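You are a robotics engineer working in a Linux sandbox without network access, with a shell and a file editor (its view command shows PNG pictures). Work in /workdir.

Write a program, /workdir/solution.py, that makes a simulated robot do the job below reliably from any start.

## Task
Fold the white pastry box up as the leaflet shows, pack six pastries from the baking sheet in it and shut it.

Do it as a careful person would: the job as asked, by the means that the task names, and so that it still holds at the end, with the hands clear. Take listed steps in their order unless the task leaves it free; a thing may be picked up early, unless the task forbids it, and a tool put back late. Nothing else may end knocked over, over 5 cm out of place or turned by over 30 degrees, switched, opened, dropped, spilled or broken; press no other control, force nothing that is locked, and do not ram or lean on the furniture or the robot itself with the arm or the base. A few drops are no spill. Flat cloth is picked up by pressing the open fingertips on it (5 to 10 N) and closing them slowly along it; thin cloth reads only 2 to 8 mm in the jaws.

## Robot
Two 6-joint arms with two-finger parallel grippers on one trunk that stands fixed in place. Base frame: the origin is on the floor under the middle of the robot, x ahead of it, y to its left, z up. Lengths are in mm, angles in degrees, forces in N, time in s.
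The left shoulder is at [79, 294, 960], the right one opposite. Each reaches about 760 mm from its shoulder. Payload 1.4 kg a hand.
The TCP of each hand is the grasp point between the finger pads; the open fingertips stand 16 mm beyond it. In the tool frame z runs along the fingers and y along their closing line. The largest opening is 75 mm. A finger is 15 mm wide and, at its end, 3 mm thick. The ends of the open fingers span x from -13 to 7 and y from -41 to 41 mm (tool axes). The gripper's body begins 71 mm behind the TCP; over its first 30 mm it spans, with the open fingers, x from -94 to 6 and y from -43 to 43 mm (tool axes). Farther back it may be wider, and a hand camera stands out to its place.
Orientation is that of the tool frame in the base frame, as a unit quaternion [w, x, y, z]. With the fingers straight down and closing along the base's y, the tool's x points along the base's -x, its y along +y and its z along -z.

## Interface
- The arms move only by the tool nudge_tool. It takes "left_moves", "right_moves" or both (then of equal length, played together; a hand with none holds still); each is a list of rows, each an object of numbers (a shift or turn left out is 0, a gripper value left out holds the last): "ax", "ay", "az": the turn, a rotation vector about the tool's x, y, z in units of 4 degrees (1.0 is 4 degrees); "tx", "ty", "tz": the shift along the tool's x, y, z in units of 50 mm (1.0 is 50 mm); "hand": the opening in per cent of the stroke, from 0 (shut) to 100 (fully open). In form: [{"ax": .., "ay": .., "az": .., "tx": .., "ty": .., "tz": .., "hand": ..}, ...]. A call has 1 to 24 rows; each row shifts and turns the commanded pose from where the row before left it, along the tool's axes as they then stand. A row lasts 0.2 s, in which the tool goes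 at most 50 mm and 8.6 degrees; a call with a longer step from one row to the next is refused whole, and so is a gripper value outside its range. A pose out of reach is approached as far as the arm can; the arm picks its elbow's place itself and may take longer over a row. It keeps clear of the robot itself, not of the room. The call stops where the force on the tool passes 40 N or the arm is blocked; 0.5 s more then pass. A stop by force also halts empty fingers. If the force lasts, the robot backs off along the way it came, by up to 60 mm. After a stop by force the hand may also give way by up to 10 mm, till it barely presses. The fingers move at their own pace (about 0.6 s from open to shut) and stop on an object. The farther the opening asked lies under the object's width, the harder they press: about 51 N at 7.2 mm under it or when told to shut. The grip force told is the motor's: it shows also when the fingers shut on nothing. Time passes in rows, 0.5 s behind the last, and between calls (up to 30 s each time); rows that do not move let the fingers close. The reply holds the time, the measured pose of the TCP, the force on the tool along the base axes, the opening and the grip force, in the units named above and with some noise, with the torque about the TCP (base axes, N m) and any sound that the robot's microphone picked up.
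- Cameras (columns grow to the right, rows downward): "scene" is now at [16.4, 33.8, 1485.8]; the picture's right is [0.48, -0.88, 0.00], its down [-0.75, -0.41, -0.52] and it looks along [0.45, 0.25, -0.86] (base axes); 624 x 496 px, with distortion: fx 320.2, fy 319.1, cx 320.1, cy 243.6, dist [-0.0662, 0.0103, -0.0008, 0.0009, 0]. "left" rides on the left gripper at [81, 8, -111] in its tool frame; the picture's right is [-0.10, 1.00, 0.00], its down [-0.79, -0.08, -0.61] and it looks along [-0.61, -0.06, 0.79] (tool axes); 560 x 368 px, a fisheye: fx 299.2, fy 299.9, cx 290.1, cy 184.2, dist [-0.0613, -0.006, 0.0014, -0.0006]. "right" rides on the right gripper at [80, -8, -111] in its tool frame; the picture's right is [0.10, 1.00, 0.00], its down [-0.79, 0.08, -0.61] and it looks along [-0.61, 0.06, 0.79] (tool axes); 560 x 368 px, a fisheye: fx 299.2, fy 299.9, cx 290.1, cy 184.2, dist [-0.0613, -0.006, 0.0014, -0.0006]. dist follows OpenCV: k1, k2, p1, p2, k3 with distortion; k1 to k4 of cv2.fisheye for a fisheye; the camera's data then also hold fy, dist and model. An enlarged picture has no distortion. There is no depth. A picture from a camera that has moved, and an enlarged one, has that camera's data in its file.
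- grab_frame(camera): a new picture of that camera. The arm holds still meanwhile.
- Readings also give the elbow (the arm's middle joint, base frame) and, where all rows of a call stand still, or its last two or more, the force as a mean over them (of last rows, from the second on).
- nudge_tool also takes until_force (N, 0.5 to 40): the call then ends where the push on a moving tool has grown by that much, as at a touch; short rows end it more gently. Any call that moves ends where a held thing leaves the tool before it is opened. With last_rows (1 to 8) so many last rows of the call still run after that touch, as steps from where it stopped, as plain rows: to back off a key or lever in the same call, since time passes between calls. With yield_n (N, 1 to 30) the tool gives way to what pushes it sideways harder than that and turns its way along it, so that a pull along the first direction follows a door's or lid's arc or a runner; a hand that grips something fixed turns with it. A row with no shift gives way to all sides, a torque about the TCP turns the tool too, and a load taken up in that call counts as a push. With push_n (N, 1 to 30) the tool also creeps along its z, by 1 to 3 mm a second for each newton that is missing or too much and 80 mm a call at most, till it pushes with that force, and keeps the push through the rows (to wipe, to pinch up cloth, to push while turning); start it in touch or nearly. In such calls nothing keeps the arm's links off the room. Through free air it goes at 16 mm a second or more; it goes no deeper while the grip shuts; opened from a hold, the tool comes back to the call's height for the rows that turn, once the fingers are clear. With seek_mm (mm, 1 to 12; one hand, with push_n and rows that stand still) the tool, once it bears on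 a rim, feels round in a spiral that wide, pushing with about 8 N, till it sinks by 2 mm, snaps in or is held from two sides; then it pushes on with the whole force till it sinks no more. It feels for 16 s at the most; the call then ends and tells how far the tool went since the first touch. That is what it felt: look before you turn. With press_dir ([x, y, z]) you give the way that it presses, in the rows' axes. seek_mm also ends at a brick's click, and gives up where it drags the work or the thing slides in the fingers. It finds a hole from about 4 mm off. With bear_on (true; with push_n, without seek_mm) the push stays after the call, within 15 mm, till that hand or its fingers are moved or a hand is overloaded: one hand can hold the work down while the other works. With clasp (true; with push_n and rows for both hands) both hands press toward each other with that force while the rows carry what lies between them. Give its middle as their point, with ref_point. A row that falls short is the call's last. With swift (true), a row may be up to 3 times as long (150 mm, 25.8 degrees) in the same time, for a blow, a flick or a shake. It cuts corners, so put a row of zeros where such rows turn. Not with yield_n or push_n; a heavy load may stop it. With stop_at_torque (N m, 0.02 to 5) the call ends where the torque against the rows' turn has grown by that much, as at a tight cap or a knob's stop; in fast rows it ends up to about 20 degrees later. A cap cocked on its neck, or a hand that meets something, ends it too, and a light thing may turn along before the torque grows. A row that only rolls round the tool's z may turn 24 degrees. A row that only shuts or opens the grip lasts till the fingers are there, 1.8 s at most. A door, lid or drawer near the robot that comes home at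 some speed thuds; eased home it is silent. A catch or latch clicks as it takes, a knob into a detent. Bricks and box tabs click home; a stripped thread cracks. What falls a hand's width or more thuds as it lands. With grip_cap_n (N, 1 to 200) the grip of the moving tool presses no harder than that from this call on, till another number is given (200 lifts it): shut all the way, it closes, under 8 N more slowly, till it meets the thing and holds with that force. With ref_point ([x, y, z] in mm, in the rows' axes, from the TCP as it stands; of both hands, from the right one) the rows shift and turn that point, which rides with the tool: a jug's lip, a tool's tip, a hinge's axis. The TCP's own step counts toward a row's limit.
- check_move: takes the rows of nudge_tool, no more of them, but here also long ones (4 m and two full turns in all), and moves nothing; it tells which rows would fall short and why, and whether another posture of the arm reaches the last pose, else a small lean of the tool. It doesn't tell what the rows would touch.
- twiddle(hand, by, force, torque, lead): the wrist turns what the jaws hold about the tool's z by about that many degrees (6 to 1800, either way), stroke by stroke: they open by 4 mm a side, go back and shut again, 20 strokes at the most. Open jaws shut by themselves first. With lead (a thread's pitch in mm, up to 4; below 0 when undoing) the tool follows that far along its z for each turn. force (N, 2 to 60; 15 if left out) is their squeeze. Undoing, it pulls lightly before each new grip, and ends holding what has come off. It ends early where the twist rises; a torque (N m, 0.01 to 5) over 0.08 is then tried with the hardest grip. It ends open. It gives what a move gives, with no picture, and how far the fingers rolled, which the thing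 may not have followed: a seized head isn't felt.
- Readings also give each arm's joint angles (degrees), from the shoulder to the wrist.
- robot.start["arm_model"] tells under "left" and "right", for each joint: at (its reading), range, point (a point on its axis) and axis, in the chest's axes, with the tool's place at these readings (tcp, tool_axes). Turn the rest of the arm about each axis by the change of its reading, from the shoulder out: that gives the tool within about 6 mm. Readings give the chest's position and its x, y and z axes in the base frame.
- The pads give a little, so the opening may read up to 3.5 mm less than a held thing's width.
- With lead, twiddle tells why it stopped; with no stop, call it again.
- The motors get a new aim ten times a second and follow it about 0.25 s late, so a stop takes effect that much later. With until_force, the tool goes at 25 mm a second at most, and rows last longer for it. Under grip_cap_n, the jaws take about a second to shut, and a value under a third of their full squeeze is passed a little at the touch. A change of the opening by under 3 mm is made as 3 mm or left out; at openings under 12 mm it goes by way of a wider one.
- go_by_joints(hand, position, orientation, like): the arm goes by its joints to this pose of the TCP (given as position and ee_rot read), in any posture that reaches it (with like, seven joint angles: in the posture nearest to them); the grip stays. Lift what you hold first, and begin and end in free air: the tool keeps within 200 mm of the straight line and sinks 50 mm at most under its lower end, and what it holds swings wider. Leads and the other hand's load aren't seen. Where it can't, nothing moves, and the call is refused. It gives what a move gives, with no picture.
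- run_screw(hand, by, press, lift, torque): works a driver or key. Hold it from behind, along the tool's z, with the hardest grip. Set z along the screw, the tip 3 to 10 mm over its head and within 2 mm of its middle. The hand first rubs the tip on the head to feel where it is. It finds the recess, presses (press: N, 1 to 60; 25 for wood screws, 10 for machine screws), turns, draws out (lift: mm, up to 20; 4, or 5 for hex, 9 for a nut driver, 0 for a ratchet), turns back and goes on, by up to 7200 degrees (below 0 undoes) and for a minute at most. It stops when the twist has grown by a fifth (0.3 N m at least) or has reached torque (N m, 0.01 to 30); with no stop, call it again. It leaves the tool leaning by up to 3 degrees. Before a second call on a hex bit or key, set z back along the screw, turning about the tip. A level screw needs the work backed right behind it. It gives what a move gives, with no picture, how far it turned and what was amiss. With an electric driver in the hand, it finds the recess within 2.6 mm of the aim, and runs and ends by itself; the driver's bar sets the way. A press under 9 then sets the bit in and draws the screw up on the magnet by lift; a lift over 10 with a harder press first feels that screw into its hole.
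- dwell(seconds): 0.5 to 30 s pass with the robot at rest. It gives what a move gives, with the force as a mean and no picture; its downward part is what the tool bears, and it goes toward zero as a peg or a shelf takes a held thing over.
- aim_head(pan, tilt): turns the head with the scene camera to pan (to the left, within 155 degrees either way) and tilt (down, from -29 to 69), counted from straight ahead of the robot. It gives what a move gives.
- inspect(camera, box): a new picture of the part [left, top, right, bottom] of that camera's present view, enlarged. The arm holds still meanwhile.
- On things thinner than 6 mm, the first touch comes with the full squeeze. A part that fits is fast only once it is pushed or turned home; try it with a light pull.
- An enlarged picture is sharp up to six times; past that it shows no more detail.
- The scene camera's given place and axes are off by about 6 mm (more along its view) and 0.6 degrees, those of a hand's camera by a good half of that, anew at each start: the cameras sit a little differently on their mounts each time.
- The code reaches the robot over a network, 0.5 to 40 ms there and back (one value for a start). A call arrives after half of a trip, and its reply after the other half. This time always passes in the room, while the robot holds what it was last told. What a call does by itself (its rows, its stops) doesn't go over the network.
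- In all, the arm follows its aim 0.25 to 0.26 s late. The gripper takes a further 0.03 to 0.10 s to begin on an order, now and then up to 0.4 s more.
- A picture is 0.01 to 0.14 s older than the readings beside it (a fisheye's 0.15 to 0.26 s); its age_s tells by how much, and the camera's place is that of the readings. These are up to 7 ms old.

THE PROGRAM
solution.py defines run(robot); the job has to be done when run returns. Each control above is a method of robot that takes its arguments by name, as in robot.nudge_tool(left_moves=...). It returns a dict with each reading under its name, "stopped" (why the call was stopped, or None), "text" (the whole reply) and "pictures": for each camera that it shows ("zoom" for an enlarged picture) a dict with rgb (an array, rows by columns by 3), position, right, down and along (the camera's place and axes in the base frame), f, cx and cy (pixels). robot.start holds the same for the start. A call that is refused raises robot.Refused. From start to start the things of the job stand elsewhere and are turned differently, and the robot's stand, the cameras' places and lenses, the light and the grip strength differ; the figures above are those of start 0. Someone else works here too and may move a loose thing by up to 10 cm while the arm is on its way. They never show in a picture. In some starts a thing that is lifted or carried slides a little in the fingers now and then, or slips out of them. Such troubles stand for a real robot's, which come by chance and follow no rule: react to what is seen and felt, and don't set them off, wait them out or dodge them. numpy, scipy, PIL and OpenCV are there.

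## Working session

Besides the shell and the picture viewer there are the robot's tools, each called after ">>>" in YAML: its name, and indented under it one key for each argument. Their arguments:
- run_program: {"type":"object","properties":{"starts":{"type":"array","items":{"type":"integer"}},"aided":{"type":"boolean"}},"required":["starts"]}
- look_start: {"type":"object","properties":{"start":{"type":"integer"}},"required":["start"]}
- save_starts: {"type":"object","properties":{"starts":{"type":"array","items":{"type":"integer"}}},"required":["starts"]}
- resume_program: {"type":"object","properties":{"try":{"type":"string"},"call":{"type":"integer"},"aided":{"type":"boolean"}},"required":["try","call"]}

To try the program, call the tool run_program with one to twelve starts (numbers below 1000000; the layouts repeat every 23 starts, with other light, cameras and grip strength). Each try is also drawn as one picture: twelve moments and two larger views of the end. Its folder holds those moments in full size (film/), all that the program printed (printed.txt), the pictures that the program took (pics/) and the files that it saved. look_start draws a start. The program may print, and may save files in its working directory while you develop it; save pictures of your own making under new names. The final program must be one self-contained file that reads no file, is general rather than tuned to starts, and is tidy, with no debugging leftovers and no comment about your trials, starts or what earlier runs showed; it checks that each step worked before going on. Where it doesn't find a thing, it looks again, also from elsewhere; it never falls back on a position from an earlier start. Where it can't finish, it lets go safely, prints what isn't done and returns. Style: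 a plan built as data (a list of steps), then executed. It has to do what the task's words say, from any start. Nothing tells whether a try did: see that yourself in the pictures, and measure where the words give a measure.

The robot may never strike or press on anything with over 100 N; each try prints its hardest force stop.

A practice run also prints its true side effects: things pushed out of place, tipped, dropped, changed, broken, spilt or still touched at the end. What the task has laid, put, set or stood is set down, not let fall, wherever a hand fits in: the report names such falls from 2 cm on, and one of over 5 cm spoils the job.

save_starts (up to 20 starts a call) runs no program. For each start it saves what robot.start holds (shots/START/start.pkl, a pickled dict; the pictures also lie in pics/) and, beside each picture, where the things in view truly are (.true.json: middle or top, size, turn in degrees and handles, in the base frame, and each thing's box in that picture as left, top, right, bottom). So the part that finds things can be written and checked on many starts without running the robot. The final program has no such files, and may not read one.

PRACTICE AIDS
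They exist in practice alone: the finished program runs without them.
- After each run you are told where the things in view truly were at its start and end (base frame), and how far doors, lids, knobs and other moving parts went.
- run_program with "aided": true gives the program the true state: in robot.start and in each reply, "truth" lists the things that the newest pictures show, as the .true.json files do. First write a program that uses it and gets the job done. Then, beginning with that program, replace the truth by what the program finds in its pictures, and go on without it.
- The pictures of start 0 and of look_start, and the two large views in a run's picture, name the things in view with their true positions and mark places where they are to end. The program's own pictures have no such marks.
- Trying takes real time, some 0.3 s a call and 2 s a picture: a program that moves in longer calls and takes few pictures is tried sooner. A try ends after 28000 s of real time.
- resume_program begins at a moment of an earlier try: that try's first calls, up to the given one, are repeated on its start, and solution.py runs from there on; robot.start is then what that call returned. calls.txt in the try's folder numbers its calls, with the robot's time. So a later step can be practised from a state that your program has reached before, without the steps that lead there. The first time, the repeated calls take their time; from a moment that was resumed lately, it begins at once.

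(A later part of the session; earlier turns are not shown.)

>>> run_program:
  starts: [5,8,10,11,13,16,17,22]
  aided: true

```text
start 5: the program ran to its end; ended at 25 s after 6 calls; force stops 0; side effects: none; picture: runs/059_start5/film.png
truly, at the start (base frame, mm): white pastry box middle [417.0, 296.0, 741.0], turned -68.0 degrees; pastry middle [416.0, -70.0, 753.0], turned 99.0 degrees; white pastry box inside top [418.0, 296.0, 743.0], turned -68.0 degrees; pastry middle [345.0, -37.0, 753.0], turned -139.0 degrees; pastry middle [377.0, 34.0, 753.0], turned 130.0 degrees; pastry middle [383.0, -141.0, 753.0], turned -161.0 degrees; pastry middle [448.0, 1.0, 753.0], turned -88.0 degrees; pastry middle [312.0, -108.0, 753.0], turned 106.0 degrees; white pastry box front wall middle [326.0, 258.0, 741.0], turned to -0.0 degrees (shut 90.0, open 0.0); baking sheet middle [380.0, -54.0, 744.0], turned -115.0 degrees; white pastry box wall top middle [303.0, 249.0, 741.0], turned to -0.0 degrees (shut 90.0, open 0.0); white pastry box inner wall middle [280.0, 239.0, 741.0], turned to 0.0 degrees (shut 90.0, open 0.0); white pastry box right front ear middle [371.0, 144.0, 741.0], turned to -0.0 degrees (shut 90.0, open 0.0); white pastry box right side middle [464.0, 182.0, 741.0], turned to 0.0 degrees (shut 90.0, open 0.0); white pastry box left front ear middle [277.0, 371.0, 741.0], turned to -0.0 degrees (shut 90.0, open 0.0); white pastry box back wall middle [508.0, 333.0, 741.0], turned to -0.0 degrees (shut 90.0, open 0.0)
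truly, at the end (base frame, mm): white pastry box middle [417.0, 296.0, 741.0], turned -68.0 degrees; pastry middle [416.0, -70.0, 753.0], turned 99.0 degrees; white pastry box inside top [418.0, 296.0, 743.0], turned -68.0 degrees; pastry middle [345.0, -37.0, 753.0], turned -139.0 degrees; pastry middle [377.0, 34.0, 753.0], turned 130.0 degrees; pastry middle [383.0, -141.0, 753.0], turned -161.0 degrees; pastry middle [448.0, 1.0, 753.0], turned -88.0 degrees; pastry middle [312.0, -108.0, 753.0], turned 106.0 degrees; white pastry box left side middle [370.0, 409.0, 741.0], turned to 0.0 degrees (shut 90.0, open 0.0); white pastry box left front ear middle [277.0, 371.0, 741.0], turned to -0.0 degrees (shut 90.0, open 0.0); white pastry box left back ear middle [460.0, 447.0, 741.0], turned to 0.0 degrees (shut 90.0, open 0.0); white pastry box front wall middle [326.0, 258.0, 741.0], turned to -0.0 degrees (shut 90.0, open 0.0); white pastry box wall top middle [303.0, 249.0, 741.0], turned to -0.0 degrees (shut 90.0, open 0.0); white pastry box left lid wing middle [553.0, 475.0, 741.0], turned to 0.0 degrees (shut 90.0, open 0.0); white pastry box inner wall middle [280.0, 239.0, 741.0], turned to 0.0 degrees (shut 90.0, open 0.0); white pastry box back wall middle [508.0, 333.0, 741.0], turned to -0.0 degrees (shut 90.0, open 0.0)
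truly, parts that move: white pastry box front wall turns from 90 (shut) to 0 (open) degrees: -0 at the start, -0 to -0 on the way, -0 at the end; white pastry box wall top turns from 90 (shut) to 0 (open) degrees: -0 at the start, -0 to -0 on the way, -0 at the end; white pastry box inner wall turns from 90 (shut) to 0 (open) degrees: 0 at the start, 0 to 0 on the way, 0 at the end; white pastry box right front ear turns from 90 (shut) to 0 (open) degrees: -0 at the start, -0 to -0 on the way, -0 at the end; white pastry box right side turns from 90 (shut) to 0 (open) degrees: 0 at the start, 0 to 0 on the way, 0 at the end; white pastry box left front ear turns from 90 (shut) to 0 (open) degrees: -0 at the start, -0 to -0 on the way, -0 at the end; white pastry box back wall turns from 90 (shut) to 0 (open) degrees: -0 at the start, -0 to -0 on the way, -0 at the end; white pastry box left side turns from 90 (shut) to 0 (open) degrees: 0 at the start, 0 to 0 on the way, 0 at the end

start 8: the program ran to its end; ended at 25 s after 6 calls; force stops 0; side effects: none; picture: runs/059_start8/film.png
truly, at the start (base frame, mm): white pastry box middle [460.0, 289.0, 741.0], turned -4.0 degrees; pastry middle [506.0, -73.0, 753.0], turned 112.0 degrees; white pastry box inside top [461.0, 291.0, 743.0], turned -4.0 degrees; pastry middle [430.0, -57.0, 753.0], turned -126.0 degrees; pastry middle [446.0, 19.0, 753.0], turned 143.0 degrees; pastry middle [414.0, -133.0, 753.0], turned 119.0 degrees; pastry middle [490.0, -149.0, 753.0], turned -148.0 degrees; pastry middle [522.0, 3.0, 753.0], turned -76.0 degrees; white pastry box left front ear middle [331.0, 197.0, 741.0], turned to -0.0 degrees (shut 90.0, open 0.0); white pastry box left side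 middle [337.0, 297.0, 741.0], turned to 0.0 degrees (shut 90.0, open 0.0); white pastry box front wall middle [454.0, 191.0, 741.0], turned to -0.0 degrees (shut 90.0, open 0.0); white pastry box wall top middle [452.0, 166.0, 741.0], turned to -0.0 degrees (shut 90.0, open 0.0); white pastry box inner wall middle [451.0, 142.0, 741.0], turned to 0.0 degrees (shut 90.0, open 0.0); white pastry box left back ear middle [344.0, 394.0, 741.0], turned to 0.0 degrees (shut 90.0, open 0.0); white pastry box back wall middle [467.0, 387.0, 741.0], turned to -0.0 degrees (shut 90.0, open 0.0); white pastry box right front ear middle [577.0, 181.0, 741.0], turned to -0.0 degrees (shut 90.0, open 0.0)
truly, at the end (base frame, mm): white pastry box middle [460.0, 289.0, 741.0], turned -4.0 degrees; pastry middle [506.0, -73.0, 753.0], turned 112.0 degrees; white pastry box inside top [461.0, 291.0, 743.0], turned -4.0 degrees; pastry middle [430.0, -57.0, 753.0], turned -126.0 degrees; pastry middle [446.0, 19.0, 753.0], turned 143.0 degrees; pastry middle [414.0, -133.0, 753.0], turned 119.0 degrees; pastry middle [490.0, -149.0, 753.0], turned -148.0 degrees; pastry middle [522.0, 3.0, 753.0], turned -76.0 degrees; white pastry box left lid wing middle [360.0, 490.0, 741.0], turned to 0.0 degrees (shut 90.0, open 0.0); white pastry box left back ear middle [344.0, 394.0, 741.0], turned to 0.0 degrees (shut 90.0, open 0.0); white pastry box lid middle [473.0, 480.0, 741.0], turned to 0.0 degrees (shut 90.0, open 0.0); white pastry box lid flap middle [478.0, 568.0, 741.0], turned to 0.0 degrees (shut 90.0, open 0.0); white pastry box back wall middle [467.0, 387.0, 741.0], turned to -0.0 degrees (shut 90.0, open 0.0); white pastry box left side middle [337.0, 297.0, 741.0],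 turned to 0.0 degrees (shut 90.0, open 0.0); white pastry box right lid wing middle [586.0, 475.0, 741.0], turned to 0.0 degrees (shut 90.0, open 0.0); white pastry box left front ear middle [331.0, 197.0, 741.0], turned to -0.0 degrees (shut 90.0, open 0.0)
truly, parts that move: white pastry box left front ear turns from 90 (shut) to 0 (open) degrees: -0 at the start, -0 to -0 on the way, -0 at the end; white pastry box left side turns from 90 (shut) to 0 (open) degrees: 0 at the start, 0 to 0 on the way, 0 at the end; white pastry box front wall turns from 90 (shut) to 0 (open) degrees: -0 at the start, -0 to -0 on the way, -0 at the end; white pastry box wall top turns from 90 (shut) to 0 (open) degrees: -0 at the start, -0 to -0 on the way, -0 at the end; white pastry box inner wall turns from 90 (shut) to 0 (open) degrees: 0 at the start, 0 to 0 on the way, 0 at the end; white pastry box left back ear turns from 90 (shut) to 0 (open) degrees: 0 at the start, 0 to 0 on the way, 0 at the end; white pastry box back wall turns from 90 (shut) to 0 (open) degrees: -0 at the start, -0 to -0 on the way, -0 at the end; white pastry box right front ear turns from 90 (shut) to 0 (open) degrees: -0 at the start, -0 to -0 on the way, -0 at the end

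start 10: the program ran to its end; ended at 25 s after 6 calls; force stops 0; side effects: none; picture: runs/059_start10/film.png
truly, at the start (base frame, mm): white pastry box middle [436.0, 281.0, 741.0], turned -111.0 degrees; pastry middle [411.0, -128.0, 753.0], turned -157.0 degrees; white pastry box inside top [437.0, 281.0, 743.0], turned -111.0 degrees; pastry middle [393.0, 46.0, 753.0], turned 134.0 degrees; pastry middle [338.0, -100.0, 753.0], turned 110.0 degrees; pastry middle [466.0, 18.0, 753.0], turned -84.0 degrees; pastry middle [366.0, -27.0, 753.0], turned -135.0 degrees; pastry middle [438.0, -55.0, 753.0], turned 103.0 degrees; white pastry box right front ear middle [299.0, 201.0, 741.0], turned to -0.0 degrees (shut 90.0, open 0.0); baking sheet middle [402.0, -41.0, 744.0], turned -111.0 degrees; white pastry box right side middle [392.0, 166.0, 741.0], turned to 0.0 degrees (shut 90.0, open 0.0); white pastry box front wall middle [344.0, 316.0, 741.0], turned to -0.0 degrees (shut 90.0, open 0.0); white pastry box wall top middle [320.0, 325.0, 741.0], turned to -0.0 degrees (shut 90.0, open 0.0); white pastry box inner wall middle [297.0, 333.0, 741.0], turned to -0.0 degrees (shut 90.0, open 0.0); white pastry box right back ear middle [484.0, 132.0, 741.0], turned to 0.0 degrees (shut 90.0, open 0.0); white pastry box back wall middle [528.0, 247.0, 741.0], turned to -0.0 degrees (shut 90.0, open 0.0)
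truly, at the end (base frame, mm): white pastry box middle [436.0, 281.0, 741.0], turned -111.0 degrees; pastry middle [411.0, -128.0, 753.0], turned -157.0 degrees; white pastry box inside top [437.0, 281.0, 743.0], turned -111.0 degrees; pastry middle [393.0, 46.0, 753.0], turned 134.0 degrees; pastry middle [338.0, -100.0, 753.0], turned 110.0 degrees; pastry middle [466.0, 18.0, 753.0], turned -84.0 degrees; pastry middle [366.0, -27.0, 753.0], turned -135.0 degrees; pastry middle [438.0, -55.0, 753.0], turned 103.0 degrees; white pastry box left front ear middle [385.0, 432.0, 741.0], turned to -0.0 degrees (shut 90.0, open 0.0); white pastry box inner wall middle [297.0, 333.0, 741.0], turned to -0.0 degrees (shut 90.0, open 0.0); white pastry box wall top middle [320.0, 325.0, 741.0], turned to -0.0 degrees (shut 90.0, open 0.0); white pastry box front wall middle [344.0, 316.0, 741.0], turned to -0.0 degrees (shut 90.0, open 0.0); white pastry box left side middle [479.0, 397.0, 741.0], turned to 0.0 degrees (shut 90.0, open 0.0); white pastry box right front ear middle [299.0, 201.0, 741.0], turned to -0.0 degrees (shut 90.0, open 0.0); white pastry box left back ear middle [570.0, 362.0, 741.0], turned to 0.0 degrees (shut 90.0, open 0.0); white pastry box back wall middle [528.0, 247.0, 741.0], turned to -0.0 degrees (shut 90.0, open 0.0)
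truly, parts that move: white pastry box right front ear turns from 90 (shut) to 0 (open) degrees: -0 at the start, -0 to -0 on the way, -0 at the end; white pastry box right side turns from 90 (shut) to 0 (open) degrees: 0 at the start, 0 to 0 on the way, 0 at the end; white pastry box front wall turns from 90 (shut) to 0 (open) degrees: -0 at the start, -0 to -0 on the way, -0 at the end; white pastry box wall top turns from 90 (shut) to 0 (open) degrees: -0 at the start, -0 to -0 on the way, -0 at the end; white pastry box inner wall turns from 90 (shut) to 0 (open) degrees: -0 at the start, -0 to -0 on the way, -0 at the end; white pastry box right back ear turns from 90 (shut) to 0 (open) degrees: 0 at the start, 0 to 0 on the way, 0 at the end; white pastry box back wall turns from 90 (shut) to 0 (open) degrees: -0 at the start, -0 to -0 on the way, -0 at the end; white pastry box left front ear turns from 90 (shut) to 0 (open) degrees: -0 at the start, -0 to -0 on the way, -0 at the end

start 11: the program ran to its end; ended at 26 s after 6 calls; force stops 0; side effects: none; picture: runs/059_start11/film.png
truly, at the start (base frame, mm): white pastry box middle [518.0, 181.0, 741.0], turned 147.0 degrees; pastry middle [442.0, -256.0, 753.0], turned 3.0 degrees; white pastry box inside top [517.0, 179.0, 743.0], turned 147.0 degrees; pastry middle [553.0, -390.0, 753.0], turned -163.0 degrees; pastry middle [411.0, -327.0, 753.0], turned -139.0 degrees; pastry middle [514.0, -287.0, 753.0], turned -170.0 degrees; pastry middle [482.0, -359.0, 753.0], turned -48.0 degrees; pastry middle [585.0, -319.0, 753.0], turned -70.0 degrees; white pastry box right lid wing middle [317.0, 80.0, 741.0], turned to 0.0 degrees (shut 90.0, open 0.0); white pastry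 box lid flap middle [365.0, -54.0, 741.0], turned to 0.0 degrees (shut 90.0, open 0.0); white pastry box lid middle [414.0, 20.0, 741.0], turned to 0.0 degrees (shut 90.0, open 0.0); white pastry box right back ear middle [361.0, 166.0, 741.0], turned to 0.0 degrees (shut 90.0, open 0.0); white pastry box back wall middle [464.0, 98.0, 741.0], turned to -0.0 degrees (shut 90.0, open 0.0); white pastry box left lid wing middle [507.0, -44.0, 741.0], turned to 0.0 degrees (shut 90.0, open 0.0); white pastry box right side middle [414.0, 248.0, 741.0], turned to 0.0 degrees (shut 90.0, open 0.0); white pastry box left back ear middle [568.0, 32.0, 741.0], turned to 0.0 degrees (shut 90.0, open 0.0)
truly, at the end (base frame, mm): white pastry box middle [518.0, 181.0, 741.0], turned 147.0 degrees; pastry middle [442.0, -256.0, 753.0], turned 3.0 degrees; white pastry box inside top [517.0, 179.0, 743.0], turned 147.0 degrees; pastry middle [553.0, -390.0, 753.0], turned -163.0 degrees; pastry middle [411.0, -327.0, 753.0], turned -139.0 degrees; pastry middle [514.0, -287.0, 753.0], turned -170.0 degrees; pastry middle [482.0, -359.0, 753.0], turned -48.0 degrees; pastry middle [585.0, -319.0, 753.0], turned -70.0 degrees; white pastry box right front ear middle [469.0, 332.0, 741.0], turned to -0.0 degrees (shut 90.0, open 0.0); baking sheet middle [498.0, -323.0, 744.0], turned -24.0 degrees; white pastry box right side middle [414.0, 248.0, 741.0], turned to 0.0 degrees (shut 90.0, open 0.0); white pastry box right back ear middle [361.0, 166.0, 741.0], turned to 0.0 degrees (shut 90.0, open 0.0); white pastry box inner wall middle [598.0, 305.0, 741.0], turned to 0.0 degrees (shut 90.0, open 0.0); white pastry box wall top middle [585.0, 284.0, 741.0], turned to -0.0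 degrees (shut 90.0, open 0.0); white pastry box front wall middle [571.0, 263.0, 741.0], turned to -0.0 degrees (shut 90.0, open 0.0)
truly, parts that move: white pastry box right lid wing turns from 90 (shut) to 0 (open) degrees: 0 at the start, 0 to 0 on the way, 0 at the end; white pastry box lid flap turns from 90 (shut) to 0 (open) degrees: 0 at the start, 0 to 0 on the way, 0 at the end; white pastry box lid turns from 90 (shut) to 0 (open) degrees: 0 at the start, 0 to 0 on the way, 0 at the end; white pastry box right back ear turns from 90 (shut) to 0 (open) degrees: 0 at the start, 0 to 0 on the way, 0 at the end; white pastry box back wall turns from 90 (shut) to 0 (open) degrees: -0 at the start, -0 to -0 on the way, -0 at the end; white pastry box left lid wing turns from 90 (shut) to 0 (open) degrees: 0 at the start, 0 to 0 on the way, 0 at the end; white pastry box right side turns from 90 (shut) to 0 (open) degrees: 0 at the start, 0 to 0 on the way, 0 at the end; white pastry box left back ear turns from 90 (shut) to 0 (open) degrees: 0 at the start, 0 to 0 on the way, 0 at the end

start 13: the program ran to its end; ended at 25 s after 6 calls; force stops 0; side effects: none; picture: runs/059_start13/film.png
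truly, at the start (base frame, mm): white pastry box middle [395.0, 290.0, 741.0], turned -132.0 degrees; pastry middle [517.0, -180.0, 753.0], turned -46.0 degrees; white pastry box inside top [397.0, 289.0, 743.0], turned -132.0 degrees; pastry middle [361.0, -259.0, 753.0], turned -115.0 degrees; pastry middle [439.0, -181.0, 753.0], turned -146.0 degrees; pastry middle [517.0, -258.0, 753.0], turned -139.0 degrees; pastry middle [361.0, -181.0, 753.0], turned 27.0 degrees; pastry middle [439.0, -259.0, 753.0], turned -24.0 degrees; white pastry box right back ear middle [385.0, 134.0, 741.0], turned to 0.0 degrees (shut 90.0, open 0.0); white pastry box right side middle [313.0, 199.0, 741.0], turned to 0.0 degrees (shut 90.0, open 0.0); white pastry box right lid wing middle [463.0, 76.0, 741.0], turned to 0.0 degrees (shut 90.0, open 0.0); white pastry box back wall middle [468.0, 224.0, 741.0], turned to -0.0 degrees (shut 90.0, open 0.0); white pastry box right front ear middle [238.0, 267.0, 741.0], turned to -0.0 degrees (shut 90.0, open 0.0); white pastry box lid middle [537.0, 162.0, 741.0], turned to 0.0 degrees (shut 90.0, open 0.0); white pastry box lid flap middle [603.0, 102.0, 741.0], turned to 0.0 degrees (shut 90.0, open 0.0); white pastry box front wall middle [323.0, 356.0, 741.0], turned to -0.0 degrees (shut 90.0, open 0.0)
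truly, at the end (base frame, mm): white pastry box middle [395.0, 290.0, 741.0], turned -132.0 degrees; pastry middle [517.0, -180.0, 753.0], turned -46.0 degrees; white pastry box inside top [397.0, 289.0, 743.0], turned -132.0 degrees; pastry middle [361.0, -259.0, 753.0], turned -115.0 degrees; pastry middle [439.0, -181.0, 753.0], turned -146.0 degrees; pastry middle [517.0, -258.0, 753.0], turned -139.0 degrees; pastry middle [361.0, -181.0, 753.0], turned 27.0 degrees; pastry middle [439.0, -259.0, 753.0], turned -24.0 degrees; white pastry box inner wall middle [286.0, 389.0, 741.0], turned to 0.0 degrees (shut 90.0, open 0.0); white pastry box left front ear middle [404.0, 449.0, 741.0], turned to -0.0 degrees (shut 90.0, open 0.0); white pastry box wall top middle [304.0, 373.0, 741.0], turned to -0.0 degrees (shut 90.0, open 0.0); white pastry box front wall middle [323.0, 356.0, 741.0], turned to -0.0 degrees (shut 90.0, open 0.0); white pastry box left side middle [478.0, 381.0, 741.0], turned to 0.0 degrees (shut 90.0, open 0.0); white pastry box right front ear middle [238.0, 267.0, 741.0], turned to -0.0 degrees (shut 90.0, open 0.0); white pastry box right side middle [313.0, 199.0, 741.0], turned to 0.0 degrees (shut 90.0, open 0.0); white pastry box left back ear middle [550.0, 316.0, 741.0], turned to 0.0 degrees (shut 90.0, open 0.0)
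truly, parts that move: white pastry box right back ear turns from 90 (shut) to 0 (open) degrees: 0 at the start, 0 to 0 on the way, 0 at the end; white pastry box right side turns from 90 (shut) to 0 (open) degrees: 0 at the start, 0 to 0 on the way, 0 at the end; white pastry box right lid wing turns from 90 (shut) to 0 (open) degrees: 0 at the start, 0 to 0 on the way, 0 at the end; white pastry box back wall turns from 90 (shut) to 0 (open) degrees: -0 at the start, -0 to -0 on the way, -0 at the end; white pastry box right front ear turns from 90 (shut) to 0 (open) degrees: -0 at the start, -0 to -0 on the way, -0 at the end; white pastry box lid turns from 90 (shut) to 0 (open) degrees: 0 at the start, 0 to 0 on the way, 0 at the end; white pastry box lid flap turns from 90 (shut) to 0 (open) degrees: 0 at the start, 0 to 0 on the way, 0 at the end; white pastry box front wall turns from 90 (shut) to 0 (open) degrees: -0 at the start, -0 to -0 on the way, -0 at the end

start 16: the program ran to its end; ended at 26 s after 6 calls; force stops 0; side effects: none; picture: runs/059_start16/film.png
truly, at the start (base frame, mm): white pastry box middle [399.0, 241.0, 741.0], turned -72.0 degrees; pastry middle [248.0, -170.0, 753.0], turned 80.0 degrees; white pastry box inside top [401.0, 241.0, 743.0], turned -72.0 degrees; pastry middle [357.0, -154.0, 753.0], turned 29.0 degrees; pastry middle [295.0, -107.0, 753.0], turned -93.0 degrees; pastry middle [311.0, -216.0, 753.0], turned -62.0 degrees; pastry middle [404.0, -92.0, 753.0], turned -86.0 degrees; pastry middle [342.0, -45.0, 753.0], turned 7.0 degrees; baking sheet middle [326.0, -131.0, 744.0], turned 53.0 degrees; white pastry box right front ear middle [340.0, 93.0, 741.0], turned to -0.0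 degrees (shut 90.0, open 0.0); white pastry box inner wall middle [258.0, 196.0, 741.0], turned to 0.0 degrees (shut 90.0, open 0.0); white pastry box wall top middle [281.0, 204.0, 741.0], turned to -0.0 degrees (shut 90.0, open 0.0); white pastry box front wall middle [305.0, 211.0, 741.0], turned to -0.0 degrees (shut 90.0, open 0.0); white pastry box right side middle [436.0, 123.0, 741.0], turned to 0.0 degrees (shut 90.0, open 0.0); leaflet middle [628.0, -152.0, 873.0], turned -83.0 degrees; white pastry box left front ear middle [266.0, 328.0, 741.0], turned to -0.0 degrees (shut 90.0, open 0.0)
truly, at the end (base frame, mm): white pastry box middle [399.0, 241.0, 741.0], turned -72.0 degrees; pastry middle [248.0, -170.0, 753.0], turned 80.0 degrees; white pastry box inside top [401.0, 241.0, 743.0], turned -72.0 degrees; pastry middle [357.0, -154.0, 753.0], turned 29.0 degrees; pastry middle [295.0, -107.0, 753.0], turned -93.0 degrees; pastry middle [311.0, -216.0, 753.0], turned -62.0 degrees; pastry middle [404.0, -92.0, 753.0], turned -86.0 degrees; pastry middle [342.0, -45.0, 753.0], turned 7.0 degrees; white pastry box left side middle [362.0, 358.0, 741.0], turned to 0.0 degrees (shut 90.0, open 0.0); white pastry box left front ear middle [266.0, 328.0, 741.0], turned to -0.0 degrees (shut 90.0, open 0.0); white pastry box left back ear middle [455.0, 387.0, 741.0], turned to 0.0 degrees (shut 90.0, open 0.0); white pastry box left lid wing middle [550.0, 407.0, 741.0], turned to 0.0 degrees (shut 90.0, open 0.0); white pastry box front wall middle [305.0, 211.0, 741.0], turned to -0.0 degrees (shut 90.0, open 0.0); white pastry box wall top middle [281.0, 204.0, 741.0], turned to -0.0 degrees (shut 90.0, open 0.0); white pastry box back wall middle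 [493.0, 270.0, 741.0], turned to -0.0 degrees (shut 90.0, open 0.0); white pastry box inner wall middle [258.0, 196.0, 741.0], turned to 0.0 degrees (shut 90.0, open 0.0)
truly, parts that move: white pastry box right front ear turns from 90 (shut) to 0 (open) degrees: -0 at the start, -0 to -0 on the way, -0 at the end; white pastry box inner wall turns from 90 (shut) to 0 (open) degrees: 0 at the start, 0 to 0 on the way, 0 at the end; white pastry box wall top turns from 90 (shut) to 0 (open) degrees: -0 at the start, -0 to -0 on the way, -0 at the end; white pastry box front wall turns from 90 (shut) to 0 (open) degrees: -0 at the start, -0 to -0 on the way, -0 at the end; white pastry box right side turns from 90 (shut) to 0 (open) degrees: 0 at the start, 0 to 0 on the way, 0 at the end; white pastry box left front ear turns from 90 (shut) to 0 (open) degrees: -0 at the start, -0 to -0 on the way, -0 at the end; white pastry box left side turns from 90 (shut) to 0 (open) degrees: 0 at the start, 0 to 0 on the way, 0 at the end; white pastry box left back ear turns from 90 (shut) to 0 (open) degrees: 0 at the start, 0 to 0 on the way, 0 at the end

start 17: the program ran to its end; ended at 26 s after 6 calls; force stops 0; side effects: none; picture: runs/059_start17/film.png
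truly, at the start (base frame, mm): white pastry box middle [288.0, 134.0, 741.0], turned -90.0 degrees; pastry middle [314.0, -237.0, 753.0], turned 117.0 degrees; white pastry box inside top [289.0, 134.0, 743.0], turned -90.0 degrees; pastry middle [411.0, -184.0, 753.0], turned 140.0 degrees; pastry middle [486.0, -206.0, 753.0], turned 48.0 degrees; pastry middle [389.0, -259.0, 753.0], turned 18.0 degrees; pastry middle [464.0, -280.0, 753.0], turned -170.0 degrees; pastry middle [336.0, -162.0, 753.0], turned 24.0 degrees; white pastry box right side middle [287.0, 11.0, 741.0], turned to 0.0 degrees (shut 90.0, open 0.0); white pastry box right front ear middle [186.0, 12.0, 741.0], turned to -0.0 degrees (shut 90.0, open 0.0); baking sheet middle [400.0, -221.0, 744.0], turned 164.0 degrees; white pastry box right back ear middle [384.0, 10.0, 741.0], turned to 0.0 degrees (shut 90.0, open 0.0); white pastry box front wall middle [189.0, 135.0, 741.0], turned to -0.0 degrees (shut 90.0, open 0.0); white pastry box wall top middle [164.0, 135.0, 741.0], turned to -0.0 degrees (shut 90.0, open 0.0); white pastry box back wall middle [386.0, 133.0, 741.0], turned to -0.0 degrees (shut 90.0, open 0.0); white pastry box inner wall middle [140.0, 135.0, 741.0], turned to -0.0 degrees (shut 90.0, open 0.0)
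truly, at the end (base frame, mm): white pastry box middle [288.0, 134.0, 741.0], turned -90.0 degrees; pastry middle [314.0, -237.0, 753.0], turned 117.0 degrees; white pastry box inside top [289.0, 134.0, 743.0], turned -90.0 degrees; pastry middle [411.0, -184.0, 753.0], turned 140.0 degrees; pastry middle [486.0, -206.0, 753.0], turned 48.0 degrees; pastry middle [389.0, -259.0, 753.0], turned 18.0 degrees; pastry middle [464.0, -280.0, 753.0], turned -170.0 degrees; pastry middle [336.0, -162.0, 753.0], turned 24.0 degrees; white pastry box left side middle [289.0, 257.0, 741.0], turned to 0.0 degrees (shut 90.0, open 0.0); white pastry box left front ear middle [188.0, 258.0, 741.0], turned to -0.0 degrees (shut 90.0, open 0.0); white pastry box left back ear middle [386.0, 256.0, 741.0], turned to 0.0 degrees (shut 90.0, open 0.0); red t-shirt middle [611.0, 608.0, 778.0], its own corners (two of the hem, then the upper outer ends) [[611.0, 534.0, 741.0], [597.0, 607.0, 741.0], [704.0, 661.0, 741.0], [526.0, 558.0, 741.0]], the middle of its top edge [620.0, 687.0, 747.0], 19% lying open; baking sheet middle [400.0, -221.0, 744.0], turned 164.0 degrees; white pastry box left lid wing middle [483.0, 246.0, 741.0], turned to 0.0 degrees (shut 90.0, open 0.0); white pastry box front wall middle [189.0, 135.0, 741.0], turned to -0.0 degrees (shut 90.0, open 0.0)
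truly, parts that move: white pastry box right side turns from 90 (shut) to 0 (open) degrees: 0 at the start, 0 to 0 on the way, 0 at the end; white pastry box right front ear turns from 90 (shut) to 0 (open) degrees: -0 at the start, -0 to -0 on the way, -0 at the end; white pastry box right back ear turns from 90 (shut) to 0 (open) degrees: 0 at the start, 0 to 0 on the way, 0 at the end; white pastry box front wall turns from 90 (shut) to 0 (open) degrees: -0 at the start, -0 to -0 on the way, -0 at the end; white pastry box wall top turns from 90 (shut) to 0 (open) degrees: -0 at the start, -0 to -0 on the way, -0 at the end; white pastry box back wall turns from 90 (shut) to 0 (open) degrees: -0 at the start, -0 to -0 on the way, -0 at the end; white pastry box inner wall turns from 90 (shut) to 0 (open) degrees: -0 at the start, -0 to -0 on the way, -0 at the end; white pastry box left side turns from 90 (shut) to 0 (open) degrees: 0 at the start, 0 to 0 on the way, 0 at the end

start 22: the program ran to its end; ended at 26 s after 6 calls; force stops 0; side effects: none; picture: runs/059_start22/film.png
truly, at the start (base frame, mm): white pastry box middle [436.0, 131.0, 741.0], turned 33.0 degrees; pastry middle [449.0, -193.0, 753.0], turned -109.0 degrees; white pastry box inside top [435.0, 133.0, 743.0], turned 33.0 degrees; pastry middle [511.0, -146.0, 753.0], turned -9.0 degrees; pastry middle [435.0, -302.0, 753.0], turned -78.0 degrees; pastry middle [559.0, -208.0, 753.0], turned -102.0 degrees; pastry middle [387.0, -240.0, 753.0], turned 64.0 degrees; pastry middle [497.0, -255.0, 753.0], turned 13.0 degrees; white pastry box left side middle [332.0, 64.0, 741.0], turned to 0.0 degrees (shut 90.0, open 0.0); white pastry box left back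 ear middle [279.0, 146.0, 741.0], turned to 0.0 degrees (shut 90.0, open 0.0); baking sheet middle [473.0, -224.0, 744.0], turned 37.0 degrees; white pastry box left front ear middle [387.0, -20.0, 741.0], turned to 0.0 degrees (shut 90.0, open 0.0); white pastry box left lid wing middle [235.0, 233.0, 741.0], turned to 0.0 degrees (shut 90.0, open 0.0); white pastry box back wall middle [382.0, 214.0, 741.0], turned to -0.0 degrees (shut 90.0, open 0.0); white pastry box front wall middle [489.0, 49.0, 741.0], turned to -0.0 degrees (shut 90.0, open 0.0); white pastry box wall top middle [503.0, 28.0, 741.0], turned to -0.0 degrees (shut 90.0, open 0.0)
truly, at the end (base frame, mm): white pastry box middle [436.0, 131.0, 741.0], turned 33.0 degrees; pastry middle [449.0, -193.0, 753.0], turned -109.0 degrees; white pastry box inside top [435.0, 133.0, 743.0], turned 33.0 degrees; pastry middle [511.0, -146.0, 753.0], turned -9.0 degrees; pastry middle [435.0, -302.0, 753.0], turned -78.0 degrees; pastry middle [559.0, -208.0, 753.0], turned -102.0 degrees; pastry middle [387.0, -240.0, 753.0], turned 64.0 degrees; pastry middle [497.0, -255.0, 753.0], turned 13.0 degrees; white pastry box lid flap middle [284.0, 366.0, 741.0], turned to 0.0 degrees (shut 90.0, open 0.0); white pastry box right lid wing middle [425.0, 356.0, 741.0], turned to 0.0 degrees (shut 90.0, open 0.0); white pastry box lid middle [332.0, 292.0, 741.0], turned to -0.0 degrees (shut 90.0, open 0.0); white pastry box left lid wing middle [235.0, 233.0, 741.0], turned to 0.0 degrees (shut 90.0, open 0.0); white pastry box right back ear middle [486.0, 280.0, 741.0], turned to 0.0 degrees (shut 90.0, open 0.0); white pastry box back wall middle [382.0, 214.0, 741.0], turned to -0.0 degrees (shut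 90.0, open 0.0); baking sheet middle [473.0, -224.0, 744.0], turned 37.0 degrees; white pastry box left back ear middle [279.0, 146.0, 741.0], turned to 0.0 degrees (shut 90.0, open 0.0)
truly, parts that move: white pastry box left side turns from 90 (shut) to 0 (open) degrees: 0 at the start, 0 to 0 on the way, 0 at the end; white pastry box left back ear turns from 90 (shut) to 0 (open) degrees: 0 at the start, 0 to 0 on the way, 0 at the end; white pastry box left front ear turns from 90 (shut) to 0 (open) degrees: 0 at the start, 0 to 0 on the way, 0 at the end; white pastry box left lid wing turns from 90 (shut) to 0 (open) degrees: 0 at the start, 0 to 0 on the way, 0 at the end; white pastry box back wall turns from 90 (shut) to 0 (open) degrees: -0 at the start, -0 to -0 on the way, -0 at the end; white pastry box front wall turns from 90 (shut) to 0 (open) degrees: -0 at the start, -0 to -0 on the way, -0 at the end; white pastry box wall top turns from 90 (shut) to 0 (open) degrees: -0 at the start, -0 to -0 on the way, -0 at the end; white pastry box lid flap turns from 90 (shut) to 0 (open) degrees: 0 at the start, 0 to 0 on the way, 0 at the end
```

```bash
cd /workdir; for d in $(ls -d runs/* | tail -8); do echo $d $(cat $d/log.txt); done
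```

```text
runs/059_start10 begin 06:52:56 end 06:53:19 22.4 25.2
runs/059_start11 begin 06:52:32 end 06:52:55 22.6 25.7
runs/059_start13 begin 06:52:55 end 06:53:18 23.2 25.2
runs/059_start16 begin 06:52:32 end 06:52:53 21.0 25.6
runs/059_start17 begin 06:52:58 end 06:53:22 23.6 25.6
runs/059_start22 begin 06:52:32 end 06:52:54 21.8 25.8
runs/059_start5 begin 06:52:32 end 06:52:53 21.4 25.1
runs/059_start8 begin 06:52:56 end 06:53:19 23.5 24.7
```

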